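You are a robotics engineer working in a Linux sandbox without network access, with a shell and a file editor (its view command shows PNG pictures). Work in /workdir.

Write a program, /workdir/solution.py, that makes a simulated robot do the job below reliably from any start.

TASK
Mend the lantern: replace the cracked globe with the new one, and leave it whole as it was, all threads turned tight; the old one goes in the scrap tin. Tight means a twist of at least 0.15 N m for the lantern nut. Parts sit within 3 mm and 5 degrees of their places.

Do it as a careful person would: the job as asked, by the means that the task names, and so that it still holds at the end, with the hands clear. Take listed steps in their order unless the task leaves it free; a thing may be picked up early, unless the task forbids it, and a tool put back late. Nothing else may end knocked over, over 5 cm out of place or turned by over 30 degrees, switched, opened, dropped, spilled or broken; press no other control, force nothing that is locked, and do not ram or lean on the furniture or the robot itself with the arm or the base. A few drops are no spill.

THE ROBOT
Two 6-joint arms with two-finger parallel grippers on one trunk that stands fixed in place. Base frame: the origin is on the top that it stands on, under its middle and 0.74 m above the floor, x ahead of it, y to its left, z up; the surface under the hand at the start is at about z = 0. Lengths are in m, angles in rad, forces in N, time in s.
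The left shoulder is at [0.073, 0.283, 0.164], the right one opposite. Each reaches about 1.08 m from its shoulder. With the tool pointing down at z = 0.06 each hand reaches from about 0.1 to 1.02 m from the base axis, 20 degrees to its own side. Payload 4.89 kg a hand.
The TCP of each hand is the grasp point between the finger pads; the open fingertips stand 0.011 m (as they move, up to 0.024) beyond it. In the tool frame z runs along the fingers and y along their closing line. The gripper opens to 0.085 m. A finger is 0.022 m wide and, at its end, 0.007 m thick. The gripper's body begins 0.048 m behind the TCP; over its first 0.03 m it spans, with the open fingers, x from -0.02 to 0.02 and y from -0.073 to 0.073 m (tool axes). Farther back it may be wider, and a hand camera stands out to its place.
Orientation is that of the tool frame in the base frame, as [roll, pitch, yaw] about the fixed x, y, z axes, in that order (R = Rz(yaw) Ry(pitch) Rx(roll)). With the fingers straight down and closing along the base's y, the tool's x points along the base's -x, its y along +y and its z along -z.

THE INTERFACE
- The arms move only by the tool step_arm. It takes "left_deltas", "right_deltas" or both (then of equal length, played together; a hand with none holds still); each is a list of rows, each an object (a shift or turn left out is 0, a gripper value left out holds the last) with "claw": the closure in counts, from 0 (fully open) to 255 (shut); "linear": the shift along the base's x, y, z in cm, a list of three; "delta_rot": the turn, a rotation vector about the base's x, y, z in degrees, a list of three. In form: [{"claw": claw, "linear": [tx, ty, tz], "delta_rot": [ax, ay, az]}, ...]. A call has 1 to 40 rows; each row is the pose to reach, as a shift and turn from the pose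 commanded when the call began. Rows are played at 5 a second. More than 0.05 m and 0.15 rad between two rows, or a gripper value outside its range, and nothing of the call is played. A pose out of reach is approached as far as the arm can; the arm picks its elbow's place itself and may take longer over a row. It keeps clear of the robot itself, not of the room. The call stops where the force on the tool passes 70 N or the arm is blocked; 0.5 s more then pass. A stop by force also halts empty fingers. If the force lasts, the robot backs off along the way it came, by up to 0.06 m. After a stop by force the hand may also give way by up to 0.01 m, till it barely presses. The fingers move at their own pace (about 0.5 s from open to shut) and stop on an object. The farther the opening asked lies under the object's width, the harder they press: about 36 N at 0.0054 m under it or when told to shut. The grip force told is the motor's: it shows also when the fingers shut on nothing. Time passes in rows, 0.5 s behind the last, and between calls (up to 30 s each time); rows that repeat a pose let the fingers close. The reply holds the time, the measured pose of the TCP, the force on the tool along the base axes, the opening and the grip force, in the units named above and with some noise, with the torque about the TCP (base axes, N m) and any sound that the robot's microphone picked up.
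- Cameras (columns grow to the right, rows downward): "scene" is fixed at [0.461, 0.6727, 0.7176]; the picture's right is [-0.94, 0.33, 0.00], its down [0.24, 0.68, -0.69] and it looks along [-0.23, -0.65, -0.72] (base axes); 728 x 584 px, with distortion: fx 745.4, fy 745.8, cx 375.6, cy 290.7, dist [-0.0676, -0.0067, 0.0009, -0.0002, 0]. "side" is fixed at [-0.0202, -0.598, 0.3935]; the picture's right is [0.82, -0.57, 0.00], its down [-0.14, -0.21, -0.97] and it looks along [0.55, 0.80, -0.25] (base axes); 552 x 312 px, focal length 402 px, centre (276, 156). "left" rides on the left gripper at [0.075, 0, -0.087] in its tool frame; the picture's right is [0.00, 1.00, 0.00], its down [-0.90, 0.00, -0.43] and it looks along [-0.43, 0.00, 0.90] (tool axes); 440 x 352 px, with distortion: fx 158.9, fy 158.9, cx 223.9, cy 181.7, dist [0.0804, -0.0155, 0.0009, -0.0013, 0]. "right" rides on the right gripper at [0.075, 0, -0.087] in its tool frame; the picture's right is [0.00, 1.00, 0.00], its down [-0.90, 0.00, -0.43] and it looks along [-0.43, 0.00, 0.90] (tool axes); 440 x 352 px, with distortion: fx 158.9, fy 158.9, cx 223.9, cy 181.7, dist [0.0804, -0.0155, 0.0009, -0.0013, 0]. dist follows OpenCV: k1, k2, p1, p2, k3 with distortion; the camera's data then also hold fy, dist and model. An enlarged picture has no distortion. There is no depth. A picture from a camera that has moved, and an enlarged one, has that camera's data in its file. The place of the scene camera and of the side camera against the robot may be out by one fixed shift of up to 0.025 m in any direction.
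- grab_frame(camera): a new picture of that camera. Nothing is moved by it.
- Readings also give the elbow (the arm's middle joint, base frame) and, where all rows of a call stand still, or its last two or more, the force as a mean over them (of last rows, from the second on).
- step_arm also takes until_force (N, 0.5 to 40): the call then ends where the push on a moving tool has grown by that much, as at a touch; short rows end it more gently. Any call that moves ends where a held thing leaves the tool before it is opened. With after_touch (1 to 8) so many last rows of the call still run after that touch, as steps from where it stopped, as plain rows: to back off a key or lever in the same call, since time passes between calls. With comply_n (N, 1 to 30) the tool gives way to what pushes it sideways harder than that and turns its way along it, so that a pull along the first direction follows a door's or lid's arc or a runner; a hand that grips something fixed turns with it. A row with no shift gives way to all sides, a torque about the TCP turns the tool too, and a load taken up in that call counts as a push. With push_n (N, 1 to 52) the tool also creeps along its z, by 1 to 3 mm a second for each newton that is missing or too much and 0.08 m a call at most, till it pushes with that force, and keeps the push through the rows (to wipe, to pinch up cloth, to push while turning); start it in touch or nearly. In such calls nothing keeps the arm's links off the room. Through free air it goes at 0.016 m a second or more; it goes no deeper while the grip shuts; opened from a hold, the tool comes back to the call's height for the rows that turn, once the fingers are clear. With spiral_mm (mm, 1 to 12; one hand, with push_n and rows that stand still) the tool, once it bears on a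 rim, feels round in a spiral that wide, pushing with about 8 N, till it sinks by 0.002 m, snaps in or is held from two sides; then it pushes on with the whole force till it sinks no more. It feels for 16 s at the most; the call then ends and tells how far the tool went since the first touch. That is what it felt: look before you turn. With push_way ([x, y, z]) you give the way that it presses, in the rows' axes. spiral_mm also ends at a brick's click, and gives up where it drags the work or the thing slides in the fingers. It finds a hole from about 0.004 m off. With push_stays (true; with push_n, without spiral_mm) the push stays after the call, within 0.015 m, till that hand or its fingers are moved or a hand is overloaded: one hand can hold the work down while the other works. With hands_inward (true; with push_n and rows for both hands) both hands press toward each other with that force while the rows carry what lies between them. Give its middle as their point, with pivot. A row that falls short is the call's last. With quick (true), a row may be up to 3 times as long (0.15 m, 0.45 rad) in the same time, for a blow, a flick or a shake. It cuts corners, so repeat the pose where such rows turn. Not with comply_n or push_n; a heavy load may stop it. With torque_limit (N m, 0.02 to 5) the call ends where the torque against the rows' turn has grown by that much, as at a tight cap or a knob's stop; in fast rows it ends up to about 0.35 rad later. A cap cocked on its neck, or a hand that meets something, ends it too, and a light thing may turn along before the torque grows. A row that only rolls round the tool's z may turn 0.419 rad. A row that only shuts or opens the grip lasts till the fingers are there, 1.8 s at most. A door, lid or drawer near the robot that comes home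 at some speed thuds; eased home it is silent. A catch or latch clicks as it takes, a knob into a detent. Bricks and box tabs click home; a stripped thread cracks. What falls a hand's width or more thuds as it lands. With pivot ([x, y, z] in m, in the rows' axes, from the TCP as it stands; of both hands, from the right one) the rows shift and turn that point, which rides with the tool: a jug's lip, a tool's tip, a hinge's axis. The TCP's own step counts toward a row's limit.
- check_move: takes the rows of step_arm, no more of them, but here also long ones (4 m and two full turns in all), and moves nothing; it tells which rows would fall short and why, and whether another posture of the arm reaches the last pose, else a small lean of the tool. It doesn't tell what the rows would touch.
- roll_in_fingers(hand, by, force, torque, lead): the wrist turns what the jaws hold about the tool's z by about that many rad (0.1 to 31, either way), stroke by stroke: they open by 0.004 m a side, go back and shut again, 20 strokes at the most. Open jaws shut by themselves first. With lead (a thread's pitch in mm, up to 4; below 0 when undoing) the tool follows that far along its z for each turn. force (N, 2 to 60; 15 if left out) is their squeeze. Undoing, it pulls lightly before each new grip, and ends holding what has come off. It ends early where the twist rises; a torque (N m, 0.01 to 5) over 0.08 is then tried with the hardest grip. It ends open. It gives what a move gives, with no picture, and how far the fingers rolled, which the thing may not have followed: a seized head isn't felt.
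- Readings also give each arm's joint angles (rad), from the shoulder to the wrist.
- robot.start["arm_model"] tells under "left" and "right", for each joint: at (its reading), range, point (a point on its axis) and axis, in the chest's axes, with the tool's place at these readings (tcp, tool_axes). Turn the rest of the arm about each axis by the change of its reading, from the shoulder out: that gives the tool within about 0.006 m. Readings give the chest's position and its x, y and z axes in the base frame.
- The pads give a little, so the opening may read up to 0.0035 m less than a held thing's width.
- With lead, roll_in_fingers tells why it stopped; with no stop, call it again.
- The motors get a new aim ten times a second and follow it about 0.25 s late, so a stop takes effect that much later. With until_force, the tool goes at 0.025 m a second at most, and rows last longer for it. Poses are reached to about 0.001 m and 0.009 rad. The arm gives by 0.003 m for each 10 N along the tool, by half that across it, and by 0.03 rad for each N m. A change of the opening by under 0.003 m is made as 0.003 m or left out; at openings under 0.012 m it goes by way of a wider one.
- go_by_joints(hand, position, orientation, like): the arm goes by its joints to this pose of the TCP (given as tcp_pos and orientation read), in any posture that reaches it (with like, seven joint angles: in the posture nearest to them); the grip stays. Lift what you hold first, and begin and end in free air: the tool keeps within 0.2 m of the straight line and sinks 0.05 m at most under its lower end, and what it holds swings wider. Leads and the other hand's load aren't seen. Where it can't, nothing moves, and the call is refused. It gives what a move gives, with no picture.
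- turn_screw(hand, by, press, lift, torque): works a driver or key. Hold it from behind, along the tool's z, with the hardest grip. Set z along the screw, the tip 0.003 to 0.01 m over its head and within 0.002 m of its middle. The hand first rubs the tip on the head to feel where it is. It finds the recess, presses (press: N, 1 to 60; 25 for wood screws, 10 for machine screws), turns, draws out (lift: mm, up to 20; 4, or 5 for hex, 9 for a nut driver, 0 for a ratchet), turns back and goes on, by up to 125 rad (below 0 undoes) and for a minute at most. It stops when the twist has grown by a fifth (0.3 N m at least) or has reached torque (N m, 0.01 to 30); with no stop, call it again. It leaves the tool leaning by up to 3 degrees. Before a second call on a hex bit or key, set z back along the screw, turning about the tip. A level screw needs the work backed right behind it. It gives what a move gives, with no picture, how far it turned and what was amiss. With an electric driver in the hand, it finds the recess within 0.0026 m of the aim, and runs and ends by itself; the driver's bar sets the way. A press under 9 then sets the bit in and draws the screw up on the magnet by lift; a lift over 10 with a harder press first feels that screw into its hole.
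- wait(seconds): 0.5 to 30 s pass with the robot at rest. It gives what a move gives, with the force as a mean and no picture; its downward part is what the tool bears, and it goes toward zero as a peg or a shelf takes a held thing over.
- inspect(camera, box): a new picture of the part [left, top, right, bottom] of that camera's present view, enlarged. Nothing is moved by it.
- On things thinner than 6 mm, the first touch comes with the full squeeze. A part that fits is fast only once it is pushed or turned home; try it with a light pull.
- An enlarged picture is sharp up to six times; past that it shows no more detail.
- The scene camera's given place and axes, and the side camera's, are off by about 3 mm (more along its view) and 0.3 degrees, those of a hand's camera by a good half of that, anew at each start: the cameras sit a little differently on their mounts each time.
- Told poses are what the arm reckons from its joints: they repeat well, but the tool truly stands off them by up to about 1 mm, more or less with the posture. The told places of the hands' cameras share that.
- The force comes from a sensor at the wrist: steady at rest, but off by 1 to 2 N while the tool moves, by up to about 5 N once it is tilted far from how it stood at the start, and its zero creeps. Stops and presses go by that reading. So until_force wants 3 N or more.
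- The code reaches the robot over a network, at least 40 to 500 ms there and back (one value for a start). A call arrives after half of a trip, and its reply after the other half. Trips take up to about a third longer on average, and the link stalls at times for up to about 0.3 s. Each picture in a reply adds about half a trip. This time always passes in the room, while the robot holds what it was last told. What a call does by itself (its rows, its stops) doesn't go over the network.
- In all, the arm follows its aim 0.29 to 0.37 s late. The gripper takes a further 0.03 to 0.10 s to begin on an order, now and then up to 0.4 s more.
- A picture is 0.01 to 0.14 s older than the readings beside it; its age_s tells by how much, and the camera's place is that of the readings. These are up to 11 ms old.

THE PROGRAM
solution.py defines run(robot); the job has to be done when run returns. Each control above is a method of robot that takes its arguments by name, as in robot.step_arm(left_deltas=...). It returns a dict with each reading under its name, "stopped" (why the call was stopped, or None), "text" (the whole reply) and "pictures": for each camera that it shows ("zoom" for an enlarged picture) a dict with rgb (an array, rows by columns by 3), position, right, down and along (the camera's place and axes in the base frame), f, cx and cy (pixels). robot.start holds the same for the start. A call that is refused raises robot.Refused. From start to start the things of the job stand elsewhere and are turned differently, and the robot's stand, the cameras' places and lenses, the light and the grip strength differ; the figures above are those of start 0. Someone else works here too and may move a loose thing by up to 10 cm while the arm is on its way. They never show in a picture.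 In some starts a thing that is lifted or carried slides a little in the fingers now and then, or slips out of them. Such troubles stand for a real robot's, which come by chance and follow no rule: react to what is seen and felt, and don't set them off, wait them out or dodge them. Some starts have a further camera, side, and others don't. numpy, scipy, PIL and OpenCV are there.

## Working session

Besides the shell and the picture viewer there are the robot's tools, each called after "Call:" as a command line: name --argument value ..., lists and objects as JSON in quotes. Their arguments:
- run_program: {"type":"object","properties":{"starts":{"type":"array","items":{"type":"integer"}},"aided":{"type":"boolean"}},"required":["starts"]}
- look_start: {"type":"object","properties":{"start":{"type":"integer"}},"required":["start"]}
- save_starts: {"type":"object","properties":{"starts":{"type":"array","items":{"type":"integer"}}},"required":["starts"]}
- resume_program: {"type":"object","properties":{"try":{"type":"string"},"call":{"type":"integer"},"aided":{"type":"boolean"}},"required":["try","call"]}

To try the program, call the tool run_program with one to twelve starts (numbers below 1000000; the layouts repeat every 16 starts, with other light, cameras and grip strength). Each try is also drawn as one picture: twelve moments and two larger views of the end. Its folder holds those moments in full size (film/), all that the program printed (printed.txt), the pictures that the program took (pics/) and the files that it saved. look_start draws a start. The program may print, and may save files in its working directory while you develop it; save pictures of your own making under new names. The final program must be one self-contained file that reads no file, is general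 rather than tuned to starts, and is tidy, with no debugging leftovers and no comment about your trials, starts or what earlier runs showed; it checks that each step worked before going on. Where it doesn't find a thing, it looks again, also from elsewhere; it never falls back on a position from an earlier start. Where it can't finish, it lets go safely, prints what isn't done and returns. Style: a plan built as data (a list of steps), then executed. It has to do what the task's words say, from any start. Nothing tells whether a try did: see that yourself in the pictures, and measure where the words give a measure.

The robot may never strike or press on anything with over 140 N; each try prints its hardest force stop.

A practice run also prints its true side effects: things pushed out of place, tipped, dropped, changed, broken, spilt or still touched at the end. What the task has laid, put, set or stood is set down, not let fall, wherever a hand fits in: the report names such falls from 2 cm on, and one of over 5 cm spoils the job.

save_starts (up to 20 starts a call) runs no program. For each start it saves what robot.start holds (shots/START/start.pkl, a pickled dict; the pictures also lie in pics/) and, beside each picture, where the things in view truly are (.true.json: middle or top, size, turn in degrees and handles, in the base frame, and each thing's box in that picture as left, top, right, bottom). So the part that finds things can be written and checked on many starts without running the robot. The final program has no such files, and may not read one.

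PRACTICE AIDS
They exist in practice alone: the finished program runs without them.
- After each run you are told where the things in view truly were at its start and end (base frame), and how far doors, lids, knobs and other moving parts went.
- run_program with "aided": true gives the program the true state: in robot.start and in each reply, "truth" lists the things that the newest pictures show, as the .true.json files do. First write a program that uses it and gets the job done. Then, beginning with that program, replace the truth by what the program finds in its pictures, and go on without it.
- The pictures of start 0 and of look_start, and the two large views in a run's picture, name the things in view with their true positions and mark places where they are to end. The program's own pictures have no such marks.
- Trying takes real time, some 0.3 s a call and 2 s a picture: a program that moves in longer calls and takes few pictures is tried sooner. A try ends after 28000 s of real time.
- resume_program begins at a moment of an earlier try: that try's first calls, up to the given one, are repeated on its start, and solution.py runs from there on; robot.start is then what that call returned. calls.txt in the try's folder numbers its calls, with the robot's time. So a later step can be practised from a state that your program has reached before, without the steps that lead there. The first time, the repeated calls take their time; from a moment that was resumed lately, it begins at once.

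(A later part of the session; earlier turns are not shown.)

Call:
run_program --starts '[0,3,6,15]' --aided true

```text
start 0: the program ran to its end; ended at 1135 s after 508 calls; force stops 0; side effects: none; picture: runs/026_start0/film.png
truly, at the start (base frame, m): lantern tank middle [0.344, 0.1, 0.086], turned -87.0 degrees; globe middle [0.353, 0.223, 0.057], turned -146.0 degrees; lantern hood middle [0.344, 0.1, 0.17], turned -87.0 degrees; lantern nut middle [0.341, 0.148, 0.155], turned -87.0 degrees; lantern nut middle [0.346, 0.052, 0.155], turned -87.0 degrees; cracked globe middle [0.344, 0.1, 0.097], turned -87.0 degrees; scrap tin top [0.331, -0.097, 0.016], turned -89.0 degrees; lantern leaflet middle [0.586, 0.045, 0.133], turned -94.0 degrees; left sixth garden window middle [0.83, -0.118, 0.229], turned to 0.0 degrees (shut 0.0, open 70.0); right fifth garden window middle [0.83, 0.468, 0.229], turned to 0.0 degrees (shut 0.0, open 70.0); scrap tin middle [0.331, -0.097, 0.025], turned -89.0 degrees; lantern work board middle [0.307, 0.112, 0.006], turned -89.0 degrees
truly, at the end (base frame, m): lantern tank middle [0.344, 0.1, 0.086], turned -87.0 degrees; globe middle [0.406, 0.286, 0.057], turned 135.0 degrees; lantern hood middle [0.225, 0.192, 0.038], turned -86.0 degrees; lantern nut middle [0.385, 0.352, 0.02], turned -82.0 degrees; lantern nut middle [0.225, 0.01, 0.02], turned -52.0 degrees; cracked globe middle [0.334, -0.097, 0.061], turned 180.0 degrees; scrap tin top [0.331, -0.097, 0.016], turned -89.0 degrees; right fifth garden window middle [0.83, 0.468, 0.229], turned to 0.0 degrees (shut 0.0, open 70.0); lantern work board middle [0.307, 0.112, 0.006], turned -89.0 degrees; lantern leaflet middle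 [0.586, 0.045, 0.133], turned -94.0 degrees
truly, parts that move: left sixth garden window turns from 0 (shut) to 70 (open) degrees: 0 at the start, 0 to 0 on the way, 0 at the end; right fifth garden window turns from 0 (shut) to 70 (open) degrees: 0 at the start, 0 to 0 on the way, 0 at the end; right sixth garden window turns from 0 (shut) to 70 (open) degrees: 0 at the start, 0 to 0 on the way, 0 at the end
TOPPLE hood 72
[157] Trying to put the hood aside: (test) the thing left the tool.
TOPPLE cracked globe 45
[218] Trying to put the cracked globe in the tin: (test) the thing left the tool.
[234] Trying to put the cracked globe in the tin: stopped in row 11 (left hand): the held thing left the tool.
[280] Trying to put the cracked globe in the tin: the cracked globe doesn't stand where it was put.
TOPPLE new globe 40
[349] Trying to seat the new globe: (test) the thing left the tool.
[374] Trying to seat the new globe: the other hand didn't get round the new globe.
[388] Trying to seat the new globe: the other hand didn't get round the new globe.
[402] Trying to seat the new globe: the other hand didn't get round the new globe.
[416] Trying to seat the new globe: the other hand didn't get round the new globe.
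[430] Trying to seat the new globe: the other hand didn't get round the new globe.
[444] Trying to seat the new globe: the other hand didn't get round the new globe.
[458] Trying to seat the new globe: the other hand didn't get round the new globe.
[483] Trying to seat the new globe: the new globe doesn't lie in the fingers as it should.
[489] Trying to seat the new globe: the new globe doesn't lie in the fingers as it should.
[495] Trying to seat the new globe: the new globe doesn't lie in the fingers as it should.
[501] Trying to seat the new globe: the new globe doesn't lie in the fingers as it should.
[508] Not done: seat the new globe; put the hood back; set the first nut on its rod; screw the first nut down; set the second nut on its rod; screw the second nut down; tighten the first nut; tighten the second nut; see that the cracked globe is still in the tin; take the hand away.
sim time 1135.2 calls 508 pictures 125 cpu 79

start 3: the program ran to its end; ended at 1430 s after 697 calls; force stops 0; side effects: none; picture: runs/026_start3/film.png
truly, at the start (base frame, m): lantern tank middle [0.387, 0.216, 0.086], turned -105.0 degrees; globe middle [0.457, 0.345, 0.057], turned 139.0 degrees; lantern hood middle [0.387, 0.216, 0.17], turned -105.0 degrees; lantern nut middle [0.4, 0.262, 0.155], turned -105.0 degrees; lantern nut middle [0.375, 0.169, 0.155], turned -105.0 degrees; cracked globe middle [0.387, 0.216, 0.097], turned -105.0 degrees; scrap tin top [0.352, 0.014, 0.016], turned -14.0 degrees; lantern leaflet middle [0.646, 0.052, 0.133], turned -91.0 degrees; scrap tin middle [0.352, 0.014, 0.025], turned -14.0 degrees; lantern work board middle [0.355, 0.144, 0.006], turned -93.0 degrees; left sixth garden window middle [0.88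, -0.068, 0.229], turned to 0.0 degrees (shut 0.0, open 70.0)
truly, at the end (base frame, m): lantern tank middle [0.387, 0.215, 0.086], turned -105.0 degrees; globe middle [0.388, 0.215, 0.097], turned 170.0 degrees; lantern hood middle [0.388, 0.216, 0.169], turned -105.0 degrees; lantern nut middle [0.4, 0.262, 0.155], turned 172.0 degrees; lantern nut middle [0.375, 0.169, 0.155], turned -166.0 degrees; cracked globe middle [0.351, 0.013, 0.061], turned -135.0 degrees; scrap tin top [0.352, 0.013, 0.016], turned -14.0 degrees; lantern leaflet middle [0.646, 0.052, 0.133], turned -91.0 degrees; scrap tin middle [0.352, 0.013, 0.025], turned -14.0 degrees; left sixth garden window middle [0.88, -0.068, 0.229], turned to 0.0 degrees (shut 0.0, open 70.0); right sixth garden window middle [0.88, -0.582, 0.229], turned to 0.0 degrees (shut 0.0, open 70.0)
truly, parts that move: left sixth garden window turns from 0 (shut) to 70 (open) degrees: 0 at the start, 0 to 0 on the way, 0 at the end; right sixth garden window turns from 0 (shut) to 70 (open) degrees: 0 at the start, 0 to 0 on the way, 0 at the end; right fifth garden window turns from 0 (shut) to 70 (open) degrees: 0 at the start, 0 to 0 on the way, 0 at the end
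TOPPLE hood 69
[156] Trying to put the hood aside: (test) the thing left the tool.
TOPPLE cracked globe 46
[217] Trying to put the cracked globe in the tin: (test) the thing left the tool.
[260] Trying to put the cracked globe in the tin: the cracked globe didn't come to rest at the right height.
[276] Trying to put the cracked globe in the tin: the cracked globe doesn't stand where it was put.
TOPPLE new globe 49
[345] Trying to seat the new globe: (test) the thing left the tool.
[397] Trying to seat the new globe: the new globe doesn't stand where it was put.
[437] Trying to seat the new globe: the new globe doesn't sit right.
[669] The first nut took a twist of 0.25 N m.
[687] The second nut took a twist of 0.28 N m.
[697] The lantern is mended.
sim time 1430.4 calls 697 pictures 203 cpu 95

start 6: the program ran to its end; ended at 1068 s after 445 calls; force stops 0; side effects: none; picture: runs/026_start6/film.png
truly, at the start (base frame, m): lantern tank middle [0.268, 0.025, 0.086], turned -82.0 degrees; globe middle [0.385, 0.15, 0.057], turned 85.0 degrees; lantern hood middle [0.268, 0.025, 0.17], turned -82.0 degrees; lantern nut middle [0.261, 0.073, 0.155], turned -82.0 degrees; lantern nut middle [0.275, -0.022, 0.155], turned -82.0 degrees; cracked globe middle [0.268, 0.025, 0.097], turned -82.0 degrees; scrap tin top [0.336, -0.153, 0.016], turned -90.0 degrees; left sixth garden window middle [0.83, -0.119, 0.229], turned to 0.0 degrees (shut 0.0, open 70.0); lantern leaflet middle [0.594, 0.028, 0.133], turned -83.0 degrees; right fifth garden window middle [0.83, 0.468, 0.229], turned to 0.0 degrees (shut 0.0, open 70.0); lantern work board middle [0.315, 0.057, 0.006], turned -90.0 degrees
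truly, at the end (base frame, m): lantern tank middle [0.269, 0.025, 0.086], turned -81.0 degrees; globe middle [0.385, 0.148, 0.057], turned 87.0 degrees; lantern hood middle [0.393, -0.006, 0.038], turned -60.0 degrees; lantern nut middle [0.273, 0.174, 0.02], turned 98.0 degrees; lantern nut middle [0.394, 0.274, 0.02], turned 44.0 degrees; cracked globe middle [0.289, 0.286, 0.039], turned 30.0 degrees; scrap tin top [0.336, -0.153, 0.016], turned -90.0 degrees; right sixth garden window middle [0.83, -0.632, 0.229], turned to 0.0 degrees (shut 0.0, open 70.0); lantern work board middle [0.315, 0.057, 0.006], turned -90.0 degrees
truly, parts that move: left sixth garden window turns from 0 (shut) to 70 (open) degrees: 0 at the start, 0 to 0 on the way, 0 at the end; right fifth garden window turns from 0 (shut) to 70 (open) degrees: 0 at the start, 0 to 0 on the way, 0 at the end; right sixth garden window turns from 0 (shut) to 70 (open) degrees: 0 at the start, 0 to 0 on the way, 0 at the end
[66] Trying to unscrew the first nut: the first nut is stuck.
[105] Trying to put the first nut aside: stopped in row 18 (left hand): the held thing left the tool.
TOPPLE hood 68
[195] Trying to put the hood aside: (test) the thing left the tool.
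TOPPLE cracked globe 50
[257] Trying to put the cracked globe in the tin: (test) the thing left the tool.
[283] Trying to put the cracked globe in the tin: the fingers didn't take the cracked globe.
[298] Trying to put the cracked globe in the tin: the fingers didn't take the cracked globe.
[313] Trying to put the cracked globe in the tin: the fingers didn't take the cracked globe.
[328] Trying to put the cracked globe in the tin: the fingers didn't take the cracked globe.
[343] Trying to put the cracked globe in the tin: the fingers didn't take the cracked globe.
[358] Trying to put the cracked globe in the tin: the fingers didn't take the cracked globe.
[373] Trying to put the cracked globe in the tin: the fingers didn't take the cracked globe.
[388] Trying to put the cracked globe in the tin: the fingers didn't take the cracked globe.
[403] Trying to put the cracked globe in the tin: the fingers didn't take the cracked globe.
[418] Trying to put the cracked globe in the tin: the fingers didn't take the cracked globe.
[433] Trying to put the cracked globe in the tin: the fingers didn't take the cracked globe.
[445] Not done: put the cracked globe in the tin; seat the new globe; put the hood back; set the first nut on its rod; screw the first nut down; set the second nut on its rod; screw the second nut down; tighten the first nut; tighten the second nut; see that the cracked globe is still in the tin; take the hand away.
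sim time 1068.0 calls 445 pictures 102 cpu 66

start 15: the program ran to its end; ended at 976 s after 1142 calls; force stops 0; side effects: none; picture: runs/026_start15/film.png
truly, at the start (base frame, m): lantern tank middle [0.234, 0.197, 0.086], turned -86.0 degrees; globe middle [0.268, 0.328, 0.057], turned -169.0 degrees; lantern hood middle [0.234, 0.197, 0.17], turned -86.0 degrees; lantern nut middle [0.231, 0.245, 0.155], turned -86.0 degrees; lantern nut middle [0.238, 0.149, 0.155], turned -86.0 degrees; cracked globe middle [0.234, 0.197, 0.097], turned -86.0 degrees; scrap tin top [0.274, -0.037, 0.016], turned -92.0 degrees; scrap tin middle [0.274, -0.037, 0.025], turned -92.0 degrees; lantern leaflet middle [0.564, 0.191, 0.133], turned -90.0 degrees; left sixth garden window middle [0.78, -0.019, 0.229], turned to 0.0 degrees (shut 0.0, open 70.0); lantern work board middle [0.26, 0.173, 0.006], turned -92.0 degrees
truly, at the end (base frame, m): lantern tank middle [0.234, 0.197, 0.086], turned -86.0 degrees; globe middle [0.268, 0.328, 0.057], turned -169.0 degrees; lantern hood middle [0.234, 0.406, 0.036], turned -49.0 degrees; lantern nut middle [0.154, 0.055, 0.02], turned 122.0 degrees; lantern nut middle [0.335, 0.095, 0.02], turned 67.0 degrees; cracked globe middle [0.235, 0.197, 0.097], turned -86.0 degrees; scrap tin top [0.274, -0.037, 0.016], turned -92.0 degrees; right sixth garden window middle [0.78, -0.532, 0.229], turned to 0.0 degrees (shut 0.0, open 70.0); right fifth garden window middle [0.78, 0.568, 0.229], turned to 0.0 degrees (shut 0.0, open 70.0); lantern leaflet middle [0.561, 0.193, 0.133], turned -91.0 degrees
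truly, parts that move: left sixth garden window turns from 0 (shut) to 70 (open) degrees: 0 at the start, 0 to 0 on the way, 0 at the end; right sixth garden window turns from 0 (shut) to 70 (open) degrees: 0 at the start, 0 to 0 on the way, 0 at the end; right fifth garden window turns from 0 (shut) to 70 (open) degrees: 0 at the start, 0 to 0 on the way, 0 at the end
TOPPLE hood 67
[162] Trying to put the hood aside: (test) the thing left the tool.
[192] Trying to put the hood aside: the fingers met something on their way to the hood.
[221] Trying to put the hood aside: the fingers met something on their way to the hood.
[324] Trying to put the hood aside: the hood is out of reach.
[426] Trying to put the hood aside: the hood is out of reach.
[528] Trying to put the hood aside: the hood is out of reach.
[630] Trying to put the hood aside: the hood is out of reach.
[732] Trying to put the hood aside: the hood is out of reach.
[834] Trying to put the hood aside: the hood is out of reach.
[936] Trying to put the hood aside: the hood is out of reach.
[1038] Trying to put the hood aside: the hood is out of reach.
[1140] Trying to put the hood aside: the hood is out of reach.
[1142] Not done: put the hood aside; put the cracked globe in the tin; seat the new globe; put the hood back; set the first nut on its rod; screw the first nut down; set the second nut on its rod; screw the second nut down; tighten the first nut; tighten the second nut; see that the cracked globe is still in the tin; take the hand away.
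sim time 976.4 calls 1142 pictures 93 cpu 179
```

```bash
cd /workdir && ls && cat build.sh && wc -l src/*.py && cat src/a_head.py
```

```text
__pycache__
build.sh
dev.py
ed.py
final.py
lg.sh
mk_resume.py
mont.py
o1.txt
o2.txt
pics
runs
shots
solution.py
src
src_v1
src_v2
src_v3
src_v4
src_v5
start0
t_cal2.py
t_col.py
t_dim.py
t_fall.py
t_fall_lib.py
t_find.py
t_grip.py
t_hand.py
t_kin.py
t_kin2.py
t_lib.py
t_log.py
t_rec.py
t_stuck.py
t_top.py
t_x.py
t_y.py
truth.py
vis0.py
x_drop.py
x_hand.py
x_insert.py
x_lost.py
x_reach.py
x_slip.py
x_stuck.py
x_topple.py
zp.py
#!/bin/sh
cd /workdir
cat src/a_head.py src/b_vision.py src/c_shapes.py src/d_hand.py src/e_job.py src/f_plan.py > final.py
if [ "$1" = final ]; then cp final.py solution.py; else cat final.py src/z_dev.py $1 > solution.py; fi
python3 -c "import solution" && rm -f log.txt; wc -l solution.py
   42 src/a_head.py
  250 src/b_vision.py
  248 src/c_shapes.py
  199 src/d_hand.py
  751 src/e_job.py
   41 src/f_plan.py
   30 src/x_resume.py
   82 src/z_dev.py
 1643 total
"""Mends the lantern with one hand and the camera on it.

The nuts and the hood come off and wait on the work board, the cracked globe goes into the scrap tin, the new
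one onto the tank, and the hood and the nuts go back. PLAN, at the end, lists the steps. Lengths are in metres,
angles in degrees, forces in newtons and twists in newton metres.
"""
from dataclasses import dataclass, replace
from itertools import product
from typing import Callable

import cv2
import numpy as np
from scipy.optimize import least_squares
from scipy.spatial.transform import Rotation

BOARD_TOP = 0.012
TIN_FLOOR = 0.016
TIN_RIM = 0.037
ROD_SPAN = 0.048        # from the lantern's axis to each rod
ROD_TIP = 0.160
NUT_TIGHT = 0.163       # height of a nut's top when it is screwed home ...
NUT_LOOSE = 0.1695      # ... and when it rests on the start of the thread
NUT_NEARLY_OFF = NUT_LOOSE - 0.0007
HOOD_SEAT = 0.1476      # height of the top of the hood's plate
GLOBE_SEAT = 0.142      # height of the globe's upper rim
TWISTS = (0.24, 0.22, 0.2, 0.18)    # for the nuts, in case the fingers slip; 0.15 counts as tight
CARRY_HEIGHT = 0.255    # with the hand here, all that it carries clears the lantern
LOOKOUT_HEIGHT = 0.28
CLOSE_LOOK_HEIGHT = 0.32
SURVEY_HEIGHT = 0.38
MEETING = np.array([0.4, 0.0, 0.42])    # where one hand gives a part to the other
BACK_OFF = 0.08
WORK_AREA = ((0.36, 0.1), (0.36, 0.28), (0.36, -0.1), (0.28, 0.18), (0.44, 0.0))
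FAINT_EDGE = 3.0        # in grey levels for each pixel
GLARE = 215
TRIES = 12


class Setback(Exception):
    """Something went otherwise than planned; the step may be tried again."""
```

```bash
cd /workdir && cat src/b_vision.py
```

```text
# ---------------------------------------------------------------- geometry

UP = np.array([0.0, 0.0, 1.0])


def spin(yaw):
    """The turn by yaw degrees about the vertical."""
    return Rotation.from_euler("z", yaw, degrees=True)


def heading(vector):
    return float(np.degrees(np.arctan2(vector[1], vector[0])))


def wrap(angle, period=360.0):
    return (angle + period / 2) % period - period / 2


def at_height(point, z):
    return np.array([point[0], point[1], z])


def flat_distance(a, b):
    return float(np.hypot(a[0] - b[0], a[1] - b[1]))


@dataclass
class Pose:
    """A frame: where its origin is and how it is turned."""
    position: np.ndarray
    rotation: Rotation

    def apply(self, points):
        return np.asarray(points) @ self.rotation.as_matrix().T + self.position

    def __mul__(self, other):
        return Pose(self.apply(other.position), self.rotation * other.rotation)

    def inverse(self):
        return Pose(-self.rotation.inv().apply(self.position), self.rotation.inv())

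    def raised(self, height):
        return Pose(self.position + height * UP, self.rotation)

    def at(self, height):
        return Pose(at_height(self.position, height), self.rotation)

    @property
    def yaw(self):
        return heading(self.rotation.apply([1.0, 0.0, 0.0]))

    @property
    def tilt(self):
        return float(np.degrees(np.arccos(np.clip(self.rotation.apply(UP)[2], -1, 1))))


def upright(position, yaw=0.0):
    return Pose(np.array(position, float), spin(yaw))


def circle(radius, z, count, x=0.0, first=0.0, last=360.0):
    """Points along a level circle or arc, as rows of point and tangent."""
    angle = np.radians(first + (last - first) * (np.arange(count) + 0.5) / count)
    cos, sin = np.cos(angle), np.sin(angle)
    return np.column_stack([x + radius * cos, radius * sin, np.full(count, z), -sin, cos, np.zeros(count)])


def line(start, end, count):
    """Points along a straight edge, as rows of point and tangent."""
    start, end = np.array(start, float), np.array(end, float)
    along = (np.arange(count)[:, None] + 0.5) / count
    tangent = (end - start) / np.linalg.norm(end - start)
    return np.hstack([start + along * (end - start), np.tile(tangent, (count, 1))])


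def flanks(radius, low, high, eye, count):
    """The two edges that an upright cylinder shows to the eye."""
    aside = np.degrees(np.arccos(radius / max(np.hypot(*eye[:2]), radius)))
    feet = circle(radius, 0.0, 2, 0.0, heading(eye) - 2 * aside, heading(eye) + 2 * aside)[:, :3]
    return np.vstack([line(foot + low * UP, foot + high * UP, count) for foot in feet])


def unhidden(edges, drums, eye):
    """Those edges that none of the drums, upright cylinders as (radius, low, high), hides from the eye."""
    points, rays, skin = edges[:, :3], eye - edges[:, :3], 0.0002
    nearest = -(points * rays)[:, :2].sum(1) / (rays * rays)[:, :2].sum(1)
    seen = np.ones(len(edges), bool)
    for radius, low, high in drums:
        enters, leaves = np.sort(([low + skin, high - skin] - points[:, 2:]) / rays[:, 2:]).T
        deepest = points + np.clip(nearest, np.maximum(enters, 0), leaves)[:, None] * rays
        seen &= (leaves <= 0) | (np.hypot(*deepest[:, :2].T) > radius - skin)
    return edges[seen]


def drum_edges(drums, eye, spacing):
    """The rims and flanks of drums, whether hidden or not."""
    return np.vstack([edge for radius, low, high in drums for edge in (
        *(circle(radius, z, round(2 * np.pi * radius / spacing)) for z in (low, high)),
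        flanks(radius, low, high, eye, round((high - low) / spacing)))])


def moved(edges, pose):
    return np.hstack([pose.apply(edges[:, :3]), pose.rotation.apply(edges[:, 3:])])


def in_batches(positions):
    return np.array_split(positions, len(positions) // 2000 + 1)


# ---------------------------------------------------------------- seeing

class View:
    """An undistorted picture and the place of the camera that took it."""

    def __init__(self, picture, mount_error):
        self.picture = picture
        self.f, self.centre = picture["f"], np.array([picture["cx"], picture["cy"]])
        self.colour = cv2.GaussianBlur(picture["rgb"].astype(np.float32), (0, 0), 0.9)
        gx = cv2.Sobel(self.colour, -1, 1, 0, scale=0.125)
        gy = cv2.Sobel(self.colour, -1, 0, 1, scale=0.125)
        xx, xy, yy = (gx * gx).sum(2), (gx * gy).sum(2), (gy * gy).sum(2)
        self.direction = np.dstack([xx - yy, 2 * xy]) / (xx + yy + FAINT_EDGE ** 2)[..., None]
        self.remount(mount_error)

    def remount(self, mount_error):
        """Corrects the told place of the camera by a shift and a turn in the camera's own axes."""
        told = np.column_stack([self.picture[axis] for axis in ("right", "down", "along")])
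        self.mount_error = mount_error
        self.position = self.picture["position"] + told @ mount_error[:3]
        self.axes = told @ Rotation.from_rotvec(mount_error[3:]).as_matrix()

    def coarse(self, grain, point):
        """The same view with pixels that are as large as grain at a point."""
        factor = grain / self.pixel_size(point)
        if factor <= 1.2:
            return self
        rgb = cv2.resize(self.picture["rgb"], None, fx=1 / factor, fy=1 / factor, interpolation=cv2.INTER_AREA)
        cx, cy = (self.centre + 0.5) / factor - 0.5
        return View({**self.picture, "rgb": rgb, "f": self.f / factor, "cx": cx, "cy": cy}, self.mount_error)

    def project(self, points):
        local = (points - self.position) @ self.axes
        return self.centre + self.f * local[..., :2] / np.maximum(local[..., 2:], 1e-3)

    def ray(self, pixels):
        flat = (np.asarray(pixels, float) - self.centre) / self.f
        return np.concatenate([flat, np.ones_like(flat[..., :1])], -1) @ self.axes.T

    def on_level(self, pixels, z):
        ray = self.ray(pixels)
        return self.position + ray * (z - self.position[2]) / np.minimum(ray[..., 2:], -1e-3)

    def pixel_size(self, point):
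        return float((point - self.position) @ self.axes[:, 2] / self.f)

    def shows(self, pixels):
        height, width = self.colour.shape[:2]
        return (pixels[..., 0] > 1) & (pixels[..., 0] < width - 2) & (pixels[..., 1] > 1) & (pixels[..., 1] < height - 2)

    @staticmethod
    def sample(image, pixels, border=cv2.BORDER_CONSTANT):
        return cv2.remap(image, np.clip(pixels, -9, 9999).astype(np.float32), None, cv2.INTER_LINEAR, borderMode=border)

    def tinted(self, patch, tint, positions):
        """The share of the patch's points that show the tint, for each position."""
        return np.concatenate([tint(*np.moveaxis(self.sample(self.colour, self.project(batch[:, None] + patch)), -1, 0))
                               for batch in in_batches(positions)]).mean(1)

    def outline(self, points, tangents):
        """The pixels of edge points, and the picture's unit vectors across the edge there."""
        pixels = self.project(points)
        along = self.project(points + 1e-4 * tangents) - pixels
        along /= np.linalg.norm(along, axis=-1, keepdims=True) + 1e-9
        return pixels, np.stack([along[..., 1], -along[..., 0]], -1)

    def parallel(self, pixels, across):
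        """1 where the picture has a clear edge square to across, -1 where it has one along it, 0 where it has none."""
        seen, x, y = self.sample(self.direction, pixels), across[..., 0], across[..., 1]
        return seen[..., 0] * (x * x - y * y) + seen[..., 1] * 2 * x * y

    def agreement(self, edges, rotation, positions):
        """How well the picture's edges run along the given ones, from -1 to 1, for each position."""
        points, tangents = rotation.apply(edges[:, :3]), rotation.apply(edges[:, 3:])
        return np.concatenate([self.parallel(*self.outline(batch[:, None] + points, tangents)).mean(1)
                               for batch in in_batches(positions)])

    def edge_offsets(self, pixels, across, reach):
        """For each pixel, how far across the nearest clear edge lies, and how much to trust it."""
        steps = np.arange(-reach - 1, reach + 1.01, 0.5)
        profile = self.sample(self.colour, pixels[:, None] + steps[:, None] * across[:, None], cv2.BORDER_REPLICATE)
        slope, steps = np.linalg.norm(profile[:, 2:] - profile[:, :-2], axis=2), steps[1:-1]
        before, here, after = slope[:, :-2], slope[:, 1:-1], slope[:, 2:]
        merit = np.sqrt(here) * np.exp(-0.5 * (steps[1:-1] / reach) ** 2) * (here >= before) * (here > after)
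        row, peak = np.arange(len(pixels)), merit.argmax(1)
        before, here, after = before[row, peak], here[row, peak], after[row, peak]
        offsets = steps[1:-1][peak] + 0.25 * (after - before) / np.maximum(2 * here - before - after, 1e-6)
        found = (merit[row, peak] > 0) & self.shows(pixels)
        return np.where(found, offsets, 0.0), found * here ** 2 / (here ** 2 + FAINT_EDGE ** 2)


def fit_edges(views, edges_for, guess, freedom, prior, axes=Rotation.identity()):
    """Moves a shape from a guess till its edges lie on those of the views; returns its pose and the share that fits.

    freedom holds how far it may be from the prior pose: three shifts (m) and three turns (degrees) in the axes.
    """
    scale = np.array(freedom, float) * [1, 1, 1, np.pi / 180, np.pi / 180, np.pi / 180] + 1e-9
    slack = max(0.6, 0.0002 / views[0].pixel_size(guess.position))

    def posed(change):
        turn = Rotation.from_rotvec(axes.apply(change[3:] * scale[3:]))
        return Pose(prior.position + axes.apply(change[:3] * scale[:3]), turn * prior.rotation)

    def compare(view, change, reach):
        pose = posed(change)
        edges = edges_for(pose.inverse().apply(view.position))
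        pixels, across = view.outline(*np.hsplit(moved(edges, pose), 2))
        offsets, trust = view.edge_offsets(pixels, across, reach + round(slack - 0.6))
        nudged = np.array([view.project(posed(change + 0.01 * unit).apply(edges[:, :3])) for unit in np.eye(6)])
        parallel = view.parallel(pixels[None] + offsets[:, None] * across, across)[0]
        return offsets, trust, ((nudged - pixels) * across).sum(2).T / 0.01, parallel

    away = np.concatenate([axes.inv().apply(guess.position - prior.position),
                           axes.inv().apply((guess.rotation * prior.rotation.inv()).as_rotvec())])
    change = np.where(np.array(freedom) > 0, away / scale, 0.0)
    for reach in (4.0, 3.0, 3.0, 2.0, 2.0, 2.0, 2.0):
        offsets, trust, slopes, parallel = map(np.concatenate, zip(*(compare(view, change, reach) for view in views)))
        step = np.zeros(6)
        for _ in range(4):
            weight = trust / (1 + ((offsets - slopes @ step) / (slack * reach / 2)) ** 2) ** 2 / slack ** 2
            step = np.linalg.solve(slopes.T @ (weight[:, None] * slopes) + np.eye(6),
                                   slopes.T @ (weight * offsets) - change)
        change = change + step
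    close = np.exp(-0.5 * ((offsets - slopes @ step) / (1.5 * slack)) ** 2)
    return posed(change), float((close * np.maximum(parallel, 0) * (trust > 0)).mean())


def level_grid(centre, radius, step):
    ticks = np.arange(-radius, radius + step / 2, step)
    x, y = np.meshgrid(ticks, ticks)
    inside = np.hypot(x, y) <= radius + step / 2
    return centre + np.column_stack([x[inside], y[inside], np.zeros(inside.sum())])


def best_apart(positions, scores, count, apart):
    """Indices of the highest scores whose positions lie apart from each other."""
    scores, chosen = scores.copy(), []
    while len(chosen) < count and scores.max(initial=0) > 0:
        chosen.append(int(scores.argmax()))
        scores[np.linalg.norm(positions - positions[chosen[-1]], axis=1) < apart] = 0
    return chosen
```

```bash
cd /workdir && cat src/c_shapes.py
```

```text
# ---------------------------------------------------------------- the parts

def is_yellow(red, green, blue):
    return (blue < 0.75 * green) & (green > 0.6 * red) & (red > 0.85 * green) & (red > 120)


def is_brass(red, green, blue):
    return is_yellow(red, green, blue) | (np.minimum(red, green) > GLARE)


def is_red(red, green, blue):
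    return (red > 1.35 * green) & (red - green > 2.5 * (green - blue))


def is_pale(red, green, blue):
    return (np.minimum(red, blue) > 0.72 * green) & (green > 0.8 * np.maximum(red, blue)) & (green > 100)


def is_grey(red, green, blue):
    return np.minimum(np.minimum(red, green), blue) > 0.82 * np.maximum(np.maximum(red, green), blue)


def is_anything(red, green, blue):
    return red + green + blue > 0


def nut_edges(eye):
    corners = circle(0.01455, 0.0, 12)[:, :3]
    return np.vstack([line(corners[k - 1], corners[k], 5) for k in range(12)] + [circle(0.0033, 0.0, 20)])


def plate_edges():
    bend = np.degrees(np.arccos((0.033 - 0.012) / ROD_SPAN))
    normal = spin(bend).apply([1.0, 0.0, 0.0])
    sides = [line(0.033 * normal * mirror, ([ROD_SPAN, 0, 0] + 0.012 * normal) * mirror, 10)
             for mirror in ([1, 1, 1], [1, -1, 1])]
    half = np.vstack(sides + [circle(0.012, 0.0, 10, ROD_SPAN, -bend, bend), circle(0.0036, 0.0, 12, ROD_SPAN)])
    return np.vstack([half, moved(half, upright([0, 0, 0], 180))])


def hood_edges(eye):
    return np.vstack([plate_edges(), circle(0.019, 0.0425, 40)])


def globe_edges(eye):
    return np.vstack([circle(0.0267, 0.0, 48), circle(0.02365, 0.0, 48)])


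def rod_edges(eye):
    away = heading(-eye)
    return np.vstack([circle(0.0021, 0.0, 16), circle(0.003, -0.0014, 8, 0.0, away - 70, away + 70),
                      flanks(0.003, -0.011, -0.002, eye, 8)])


def tin_edges(eye):
    side = np.vstack([edge for bend in (0.012, 0.009) for edge in (
        line([0.057 + bend, -0.057, 0], [0.057 + bend, 0.057, 0], 10),
        moved(circle(bend, 0.0, 6, 0.0, 0, 90), upright([0.057, 0.057, 0])))])
    return np.vstack([moved(side, upright([0, 0, 0], yaw)) for yaw in (0, 90, 180, 270)])


def tank_edges(eye):
    rods = [circle(0.0055, 0.1436, 14, x) for x in (-ROD_SPAN, ROD_SPAN)]
    return np.vstack(rods + [circle(0.032, 0.062, 36), circle(0.0298, 0.062, 36), circle(0.009, 0.076, 20)])


def fallen_nut_edges(eye):
    drums = ((0.0142, -0.0055, 0.0055), (0.007, -0.0105, -0.0055), (0.0033, -0.0105, 0.0055))
    return unhidden(drum_edges(drums, eye, 0.0015), drums, eye)


def fallen_globe_edges(eye):
    drums = ((0.0267, -0.045, 0.045), (0.02365, -0.045, 0.045))
    return unhidden(drum_edges(drums, eye, 0.003), drums, eye)


def lying_globe_edges(eye):
    """Its outline, and the streaks of light that run along the glass."""
    streaks = [line(foot - 0.036 * UP, foot + 0.036 * UP, 20)
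               for foot in circle(0.0267, 0.0, 5, 0.0, heading(eye) - 40, heading(eye) + 40)[:, :3]]
    return np.vstack([fallen_globe_edges(eye), *streaks])


def fallen_hood_edges(eye):
    chimney, plate = ((0.017, -0.018, 0.0125), (0.019, 0.0125, 0.0165)), (0.033, -0.03, -0.026)
    faces = [moved(plate_edges(), upright(z * UP)) for z in plate[1:]]
    return unhidden(np.vstack([drum_edges(chimney, eye, 0.003), *faces]), (*chimney, plate), eye)


@dataclass(frozen=True)
class Shape:
    """How a thing looks from above and what room it takes, in its own frame."""
    edges: Callable      # its edges as seen from a point
    patch: np.ndarray    # points on it ...
    tint: Callable       # ... and the test for their colour
    period: float        # the turn after which it looks the same, 0 if it is round
    size: float          # half its width
    grain: float         # the pixel size that is enough to find it
    likeness: float      # the least share of its edges that has to fit
    depth: float = 0.0   # from its origin down to its foot
    bulk: tuple = ()     # upright cylinders that enclose it: x, y, radius, top


@dataclass(frozen=True)
class FallenShape(Shape):
    """How a part looks from any side. The origin is at its middle."""
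    middle: float = 0.0  # where that is on the axis of the part's own frame
    lies: tuple = ()     # for each way in which it may come to rest, the rotations that are worth trying


def lie(tilt, step=360, rolls=(0,)):
    return [Rotation.from_euler("ZXZ", [yaw, tilt, roll], degrees=True) for yaw in range(0, 360, step) for roll in rolls]


NUT = Shape(nut_edges, circle(0.009, 0.0, 8), is_brass, period=30, size=0.0145, grain=0.001, likeness=0.5,
            depth=0.016, bulk=((0, 0, 0.015, 0),))
HOOD = Shape(hood_edges, circle(0.012, 0.045, 8), is_red, period=180, size=0.06, grain=0.0012, likeness=0.4,
             depth=0.004, bulk=((0, 0, 0.02, 0.049), (0, 0, 0.033, 0), (-0.04, 0, 0.02, 0), (0.04, 0, 0.02, 0)))
GLOBE = Shape(globe_edges, circle(0.025, 0.0, 8), is_anything, period=0, size=0.027, grain=0.0008, likeness=0.52,
              depth=0.09, bulk=((0, 0, 0.027, 0),))
TIN = Shape(tin_edges, circle(0.055, -0.021, 12), is_pale, period=90, size=0.07, grain=0.0015, likeness=0.35,
            depth=0.025, bulk=((0, 0, 0.07, 0), *((x, y, 0.035, 0) for x in (-0.04, 0.04) for y in (-0.04, 0.04))))
TANK = Shape(tank_edges, circle(0.045, 0.052, 12), is_red, period=180, size=0.066, grain=0.0012, likeness=0.4,
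             depth=-BOARD_TOP, bulk=((0, 0, 0.066, 0.062), *((x, 0, 0.006, ROD_TIP) for x in (-ROD_SPAN, ROD_SPAN))))
ROD = Shape(rod_edges, circle(0.0, 0.0, 1), is_anything, period=0, size=0.003, grain=0.0002, likeness=0.45)
FALLEN_NUT = FallenShape(fallen_nut_edges, circle(0.005, 0.0, 8), is_yellow, period=0, size=0.0145, grain=0.0012,
                         likeness=0.42, depth=0.01, middle=-0.0055, lies=(lie(0), lie(90, 15), lie(180)))
FALLEN_HOOD = FallenShape(fallen_hood_edges, circle(0.01, 0.0, 8), is_red, period=180, size=0.06, grain=0.003,
                          likeness=0.3, depth=0.026, middle=0.026,
                          lies=(lie(0, 10)[:18], lie(22, 10, (0, 90)), lie(107, 10, (-22, 0, 22))))
LYING_GLOBE = FallenShape(lying_globe_edges, circle(0.014, 0.0, 12), is_grey, period=0, size=0.05, grain=0.0025,
                          likeness=0.25, depth=0.027, middle=-0.045, lies=(lie(90, 8)[:23],))
STANDING_GLOBE = replace(LYING_GLOBE, edges=fallen_globe_edges, tint=is_anything, likeness=0.38, depth=0.045,
                         lies=(lie(0), lie(20, 24)))

NEARBY = 0.012
ACROSS = (0.003, 0.003, 0, 0, 0)
ANY_HEIGHT = (0.003, 0.003, 0.004, 0, 0)
IN_FINGERS = (0.004, 0.002, 0.004, 1, 5)
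ANY_WAY = (0.005, 0.005, 0.01, 8, 8, 8)
UPSIDE_DOWN = Pose(np.zeros(3), Rotation.from_euler("x", 180, degrees=True))


def refine(views, shape, guess, freedom=ACROSS, **options):
    """Fits a shape near a guess, first coarsely; one that isn't round may also turn about its own axis."""
    freedom = (*freedom, 5 if shape.period else 0)[:6]
    coarse = [view.coarse(shape.grain, guess.position) for view in views]
    pose, _ = fit_edges(coarse, shape.edges, guess, freedom, guess, **options)
    return fit_edges(views, shape.edges, pose, freedom, guess, **options)


def spread(shape, turn):
    """The turns about its own axis, up to turn either way, that are worth trying for a shape."""
    step = np.degrees(1.8 * shape.grain / shape.size)
    each_way = round(min(turn, shape.period / 2) / step)
    return [spin(k * step) for k in range(-each_way, each_way + 1)]


def matches(views, shape, positions, rotations, freedom=ACROSS, apart=0.0, count=5, **options):
    """Fits a shape at the likeliest of the positions and rotations; returns (pose, likeness), the best first."""
    if not len(positions):
        return []
    middle, scores = positions.mean(0), np.zeros((len(rotations), len(positions)))
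    for view in views:
        coarse = view.coarse(shape.grain, middle)
        for score, rotation in zip(scores, rotations):
            score += coarse.agreement(shape.edges(rotation.inv().apply(view.position - middle))[::2], rotation, positions)
    found = [refine(views, shape, Pose(positions[best], rotations[scores[:, best].argmax()]), freedom, **options)
             for best in best_apart(positions, scores.max(0), count, max(apart, 3.5 * shape.grain))]
    return sorted(found, key=lambda sighting: -sighting[1])


def possible_places(view, shape, centre, radius, allowed=None):
    """The positions in view, level with a centre and within radius of it. A wide search goes by colour first."""
    coarse = view.coarse(shape.grain, centre)
    positions = level_grid(centre, radius, 1.2 * coarse.pixel_size(centre))
    tests = [lambda points: coarse.shows(coarse.project(points))]
    if allowed:
        tests.append(allowed)
    if radius > NEARBY:
        tests.append(lambda points: coarse.tinted(shape.patch[:, :3], shape.tint, points) > 0.55)
    for test in tests:
        positions = positions[test(positions)] if len(positions) else positions
    return positions


def sightings(view, shape, guess, radius, turn=180.0, allowed=None, freedom=ACROSS):
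    """Where an upright shape may be, level with a guess and within radius and turn of it."""
    rotations = [about * guess.rotation for about in spread(shape, turn)]
    return matches([view], shape, possible_places(view, shape, guess.position, radius, allowed), rotations, freedom)


def evidence(views, shape, pose, likeness):
    """How many more of a shape's edge points fit than would by chance."""
    count = sum(len(shape.edges(pose.inverse().apply(view.position))) for view in views)
    return count * (likeness - 0.6 * shape.likeness)


def is_credible(views, shape, pose, likeness):
    """Whether a fit is close enough, has the right colour and lies on the table rather than in it."""
    tinted = np.mean([view.tinted(shape.patch[:, :3], shape.tint, pose.position[None]) for view in views])
    lowest = min(moved(shape.edges(pose.inverse().apply(view.position)), pose)[:, 2].min() for view in views)
    return likeness > shape.likeness and tinted > 0.45 and lowest > -0.006


def how_it_lies(views, shapes, point):
    """The pose of a fallen part's middle near a point, from views from several sides, or None."""
    found = []
    for shape in shapes:
        step = 1.5 * shape.grain
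        positions = np.vstack([level_grid(point + z * UP, 6 * step, step) for z in np.arange(-0.022, 0.022, step)])
        fits = [fit for rotations in shape.lies for fit in matches(views, shape, positions, rotations, ANY_WAY)]
        if fits and shape is FALLEN_NUT:
            best, _ = max(fits, key=lambda fit: evidence(views, shape, *fit))
            fits.append(refine(views, shape, best * UPSIDE_DOWN, ANY_WAY))
        found += [(evidence(views, shape, *fit), fit[0]) for fit in fits if is_credible(views, shape, *fit)]
    return max(found, key=lambda choice: choice[0], default=(0, None))[1]


class Board:
    """The rectangle of the work board, found as the colour that lies round the lantern."""

    def __init__(self, views, lantern):
        ring = at_height(lantern, BOARD_TOP) + circle(0.08, 0.0, 60)[:, :3]
        wood = np.median(views[0].sample(views[0].colour, views[0].project(ring)[None])[0], axis=0)
        points = []
        for view in views:
            hue = view.colour / (view.colour.sum(2, keepdims=True) + 1)
            alike = (np.abs(hue - wood / wood.sum()).sum(2) < 0.07) & (view.colour.sum(2) > 0.5 * wood.sum())
            alike = cv2.morphologyEx(alike.astype(np.uint8), cv2.MORPH_OPEN, np.ones((5, 5), np.uint8))
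            _, labels, stats, _ = cv2.connectedComponentsWithStats(alike)
            large = np.flatnonzero(stats[:, cv2.CC_STAT_AREA] > 0.02 * alike.size)
            points.append(view.on_level(np.argwhere(np.isin(labels, large) & (alike > 0))[:, ::-1], BOARD_TOP))
        points = np.vstack(points)[:, :2]
        if not len(points):
            raise Setback("the work board isn't in sight")
        middle, sides, yaw = cv2.minAreaRect(points.astype(np.float32))
        self.pose = upright(at_height(middle, BOARD_TOP), wrap(yaw, 90))
        self.half = np.array(sides if abs(wrap(yaw, 180)) < 45 else sides[::-1]) / 2

    def inside_by(self, points):
        return (self.half - np.abs(self.pose.inverse().apply(points)[..., :2])).min(-1)

    def behind_by(self, points):
        """How far points lie behind the far edge, where the leaflet stands."""
        return self.pose.inverse().apply(points)[..., 0] - self.half[0]
```

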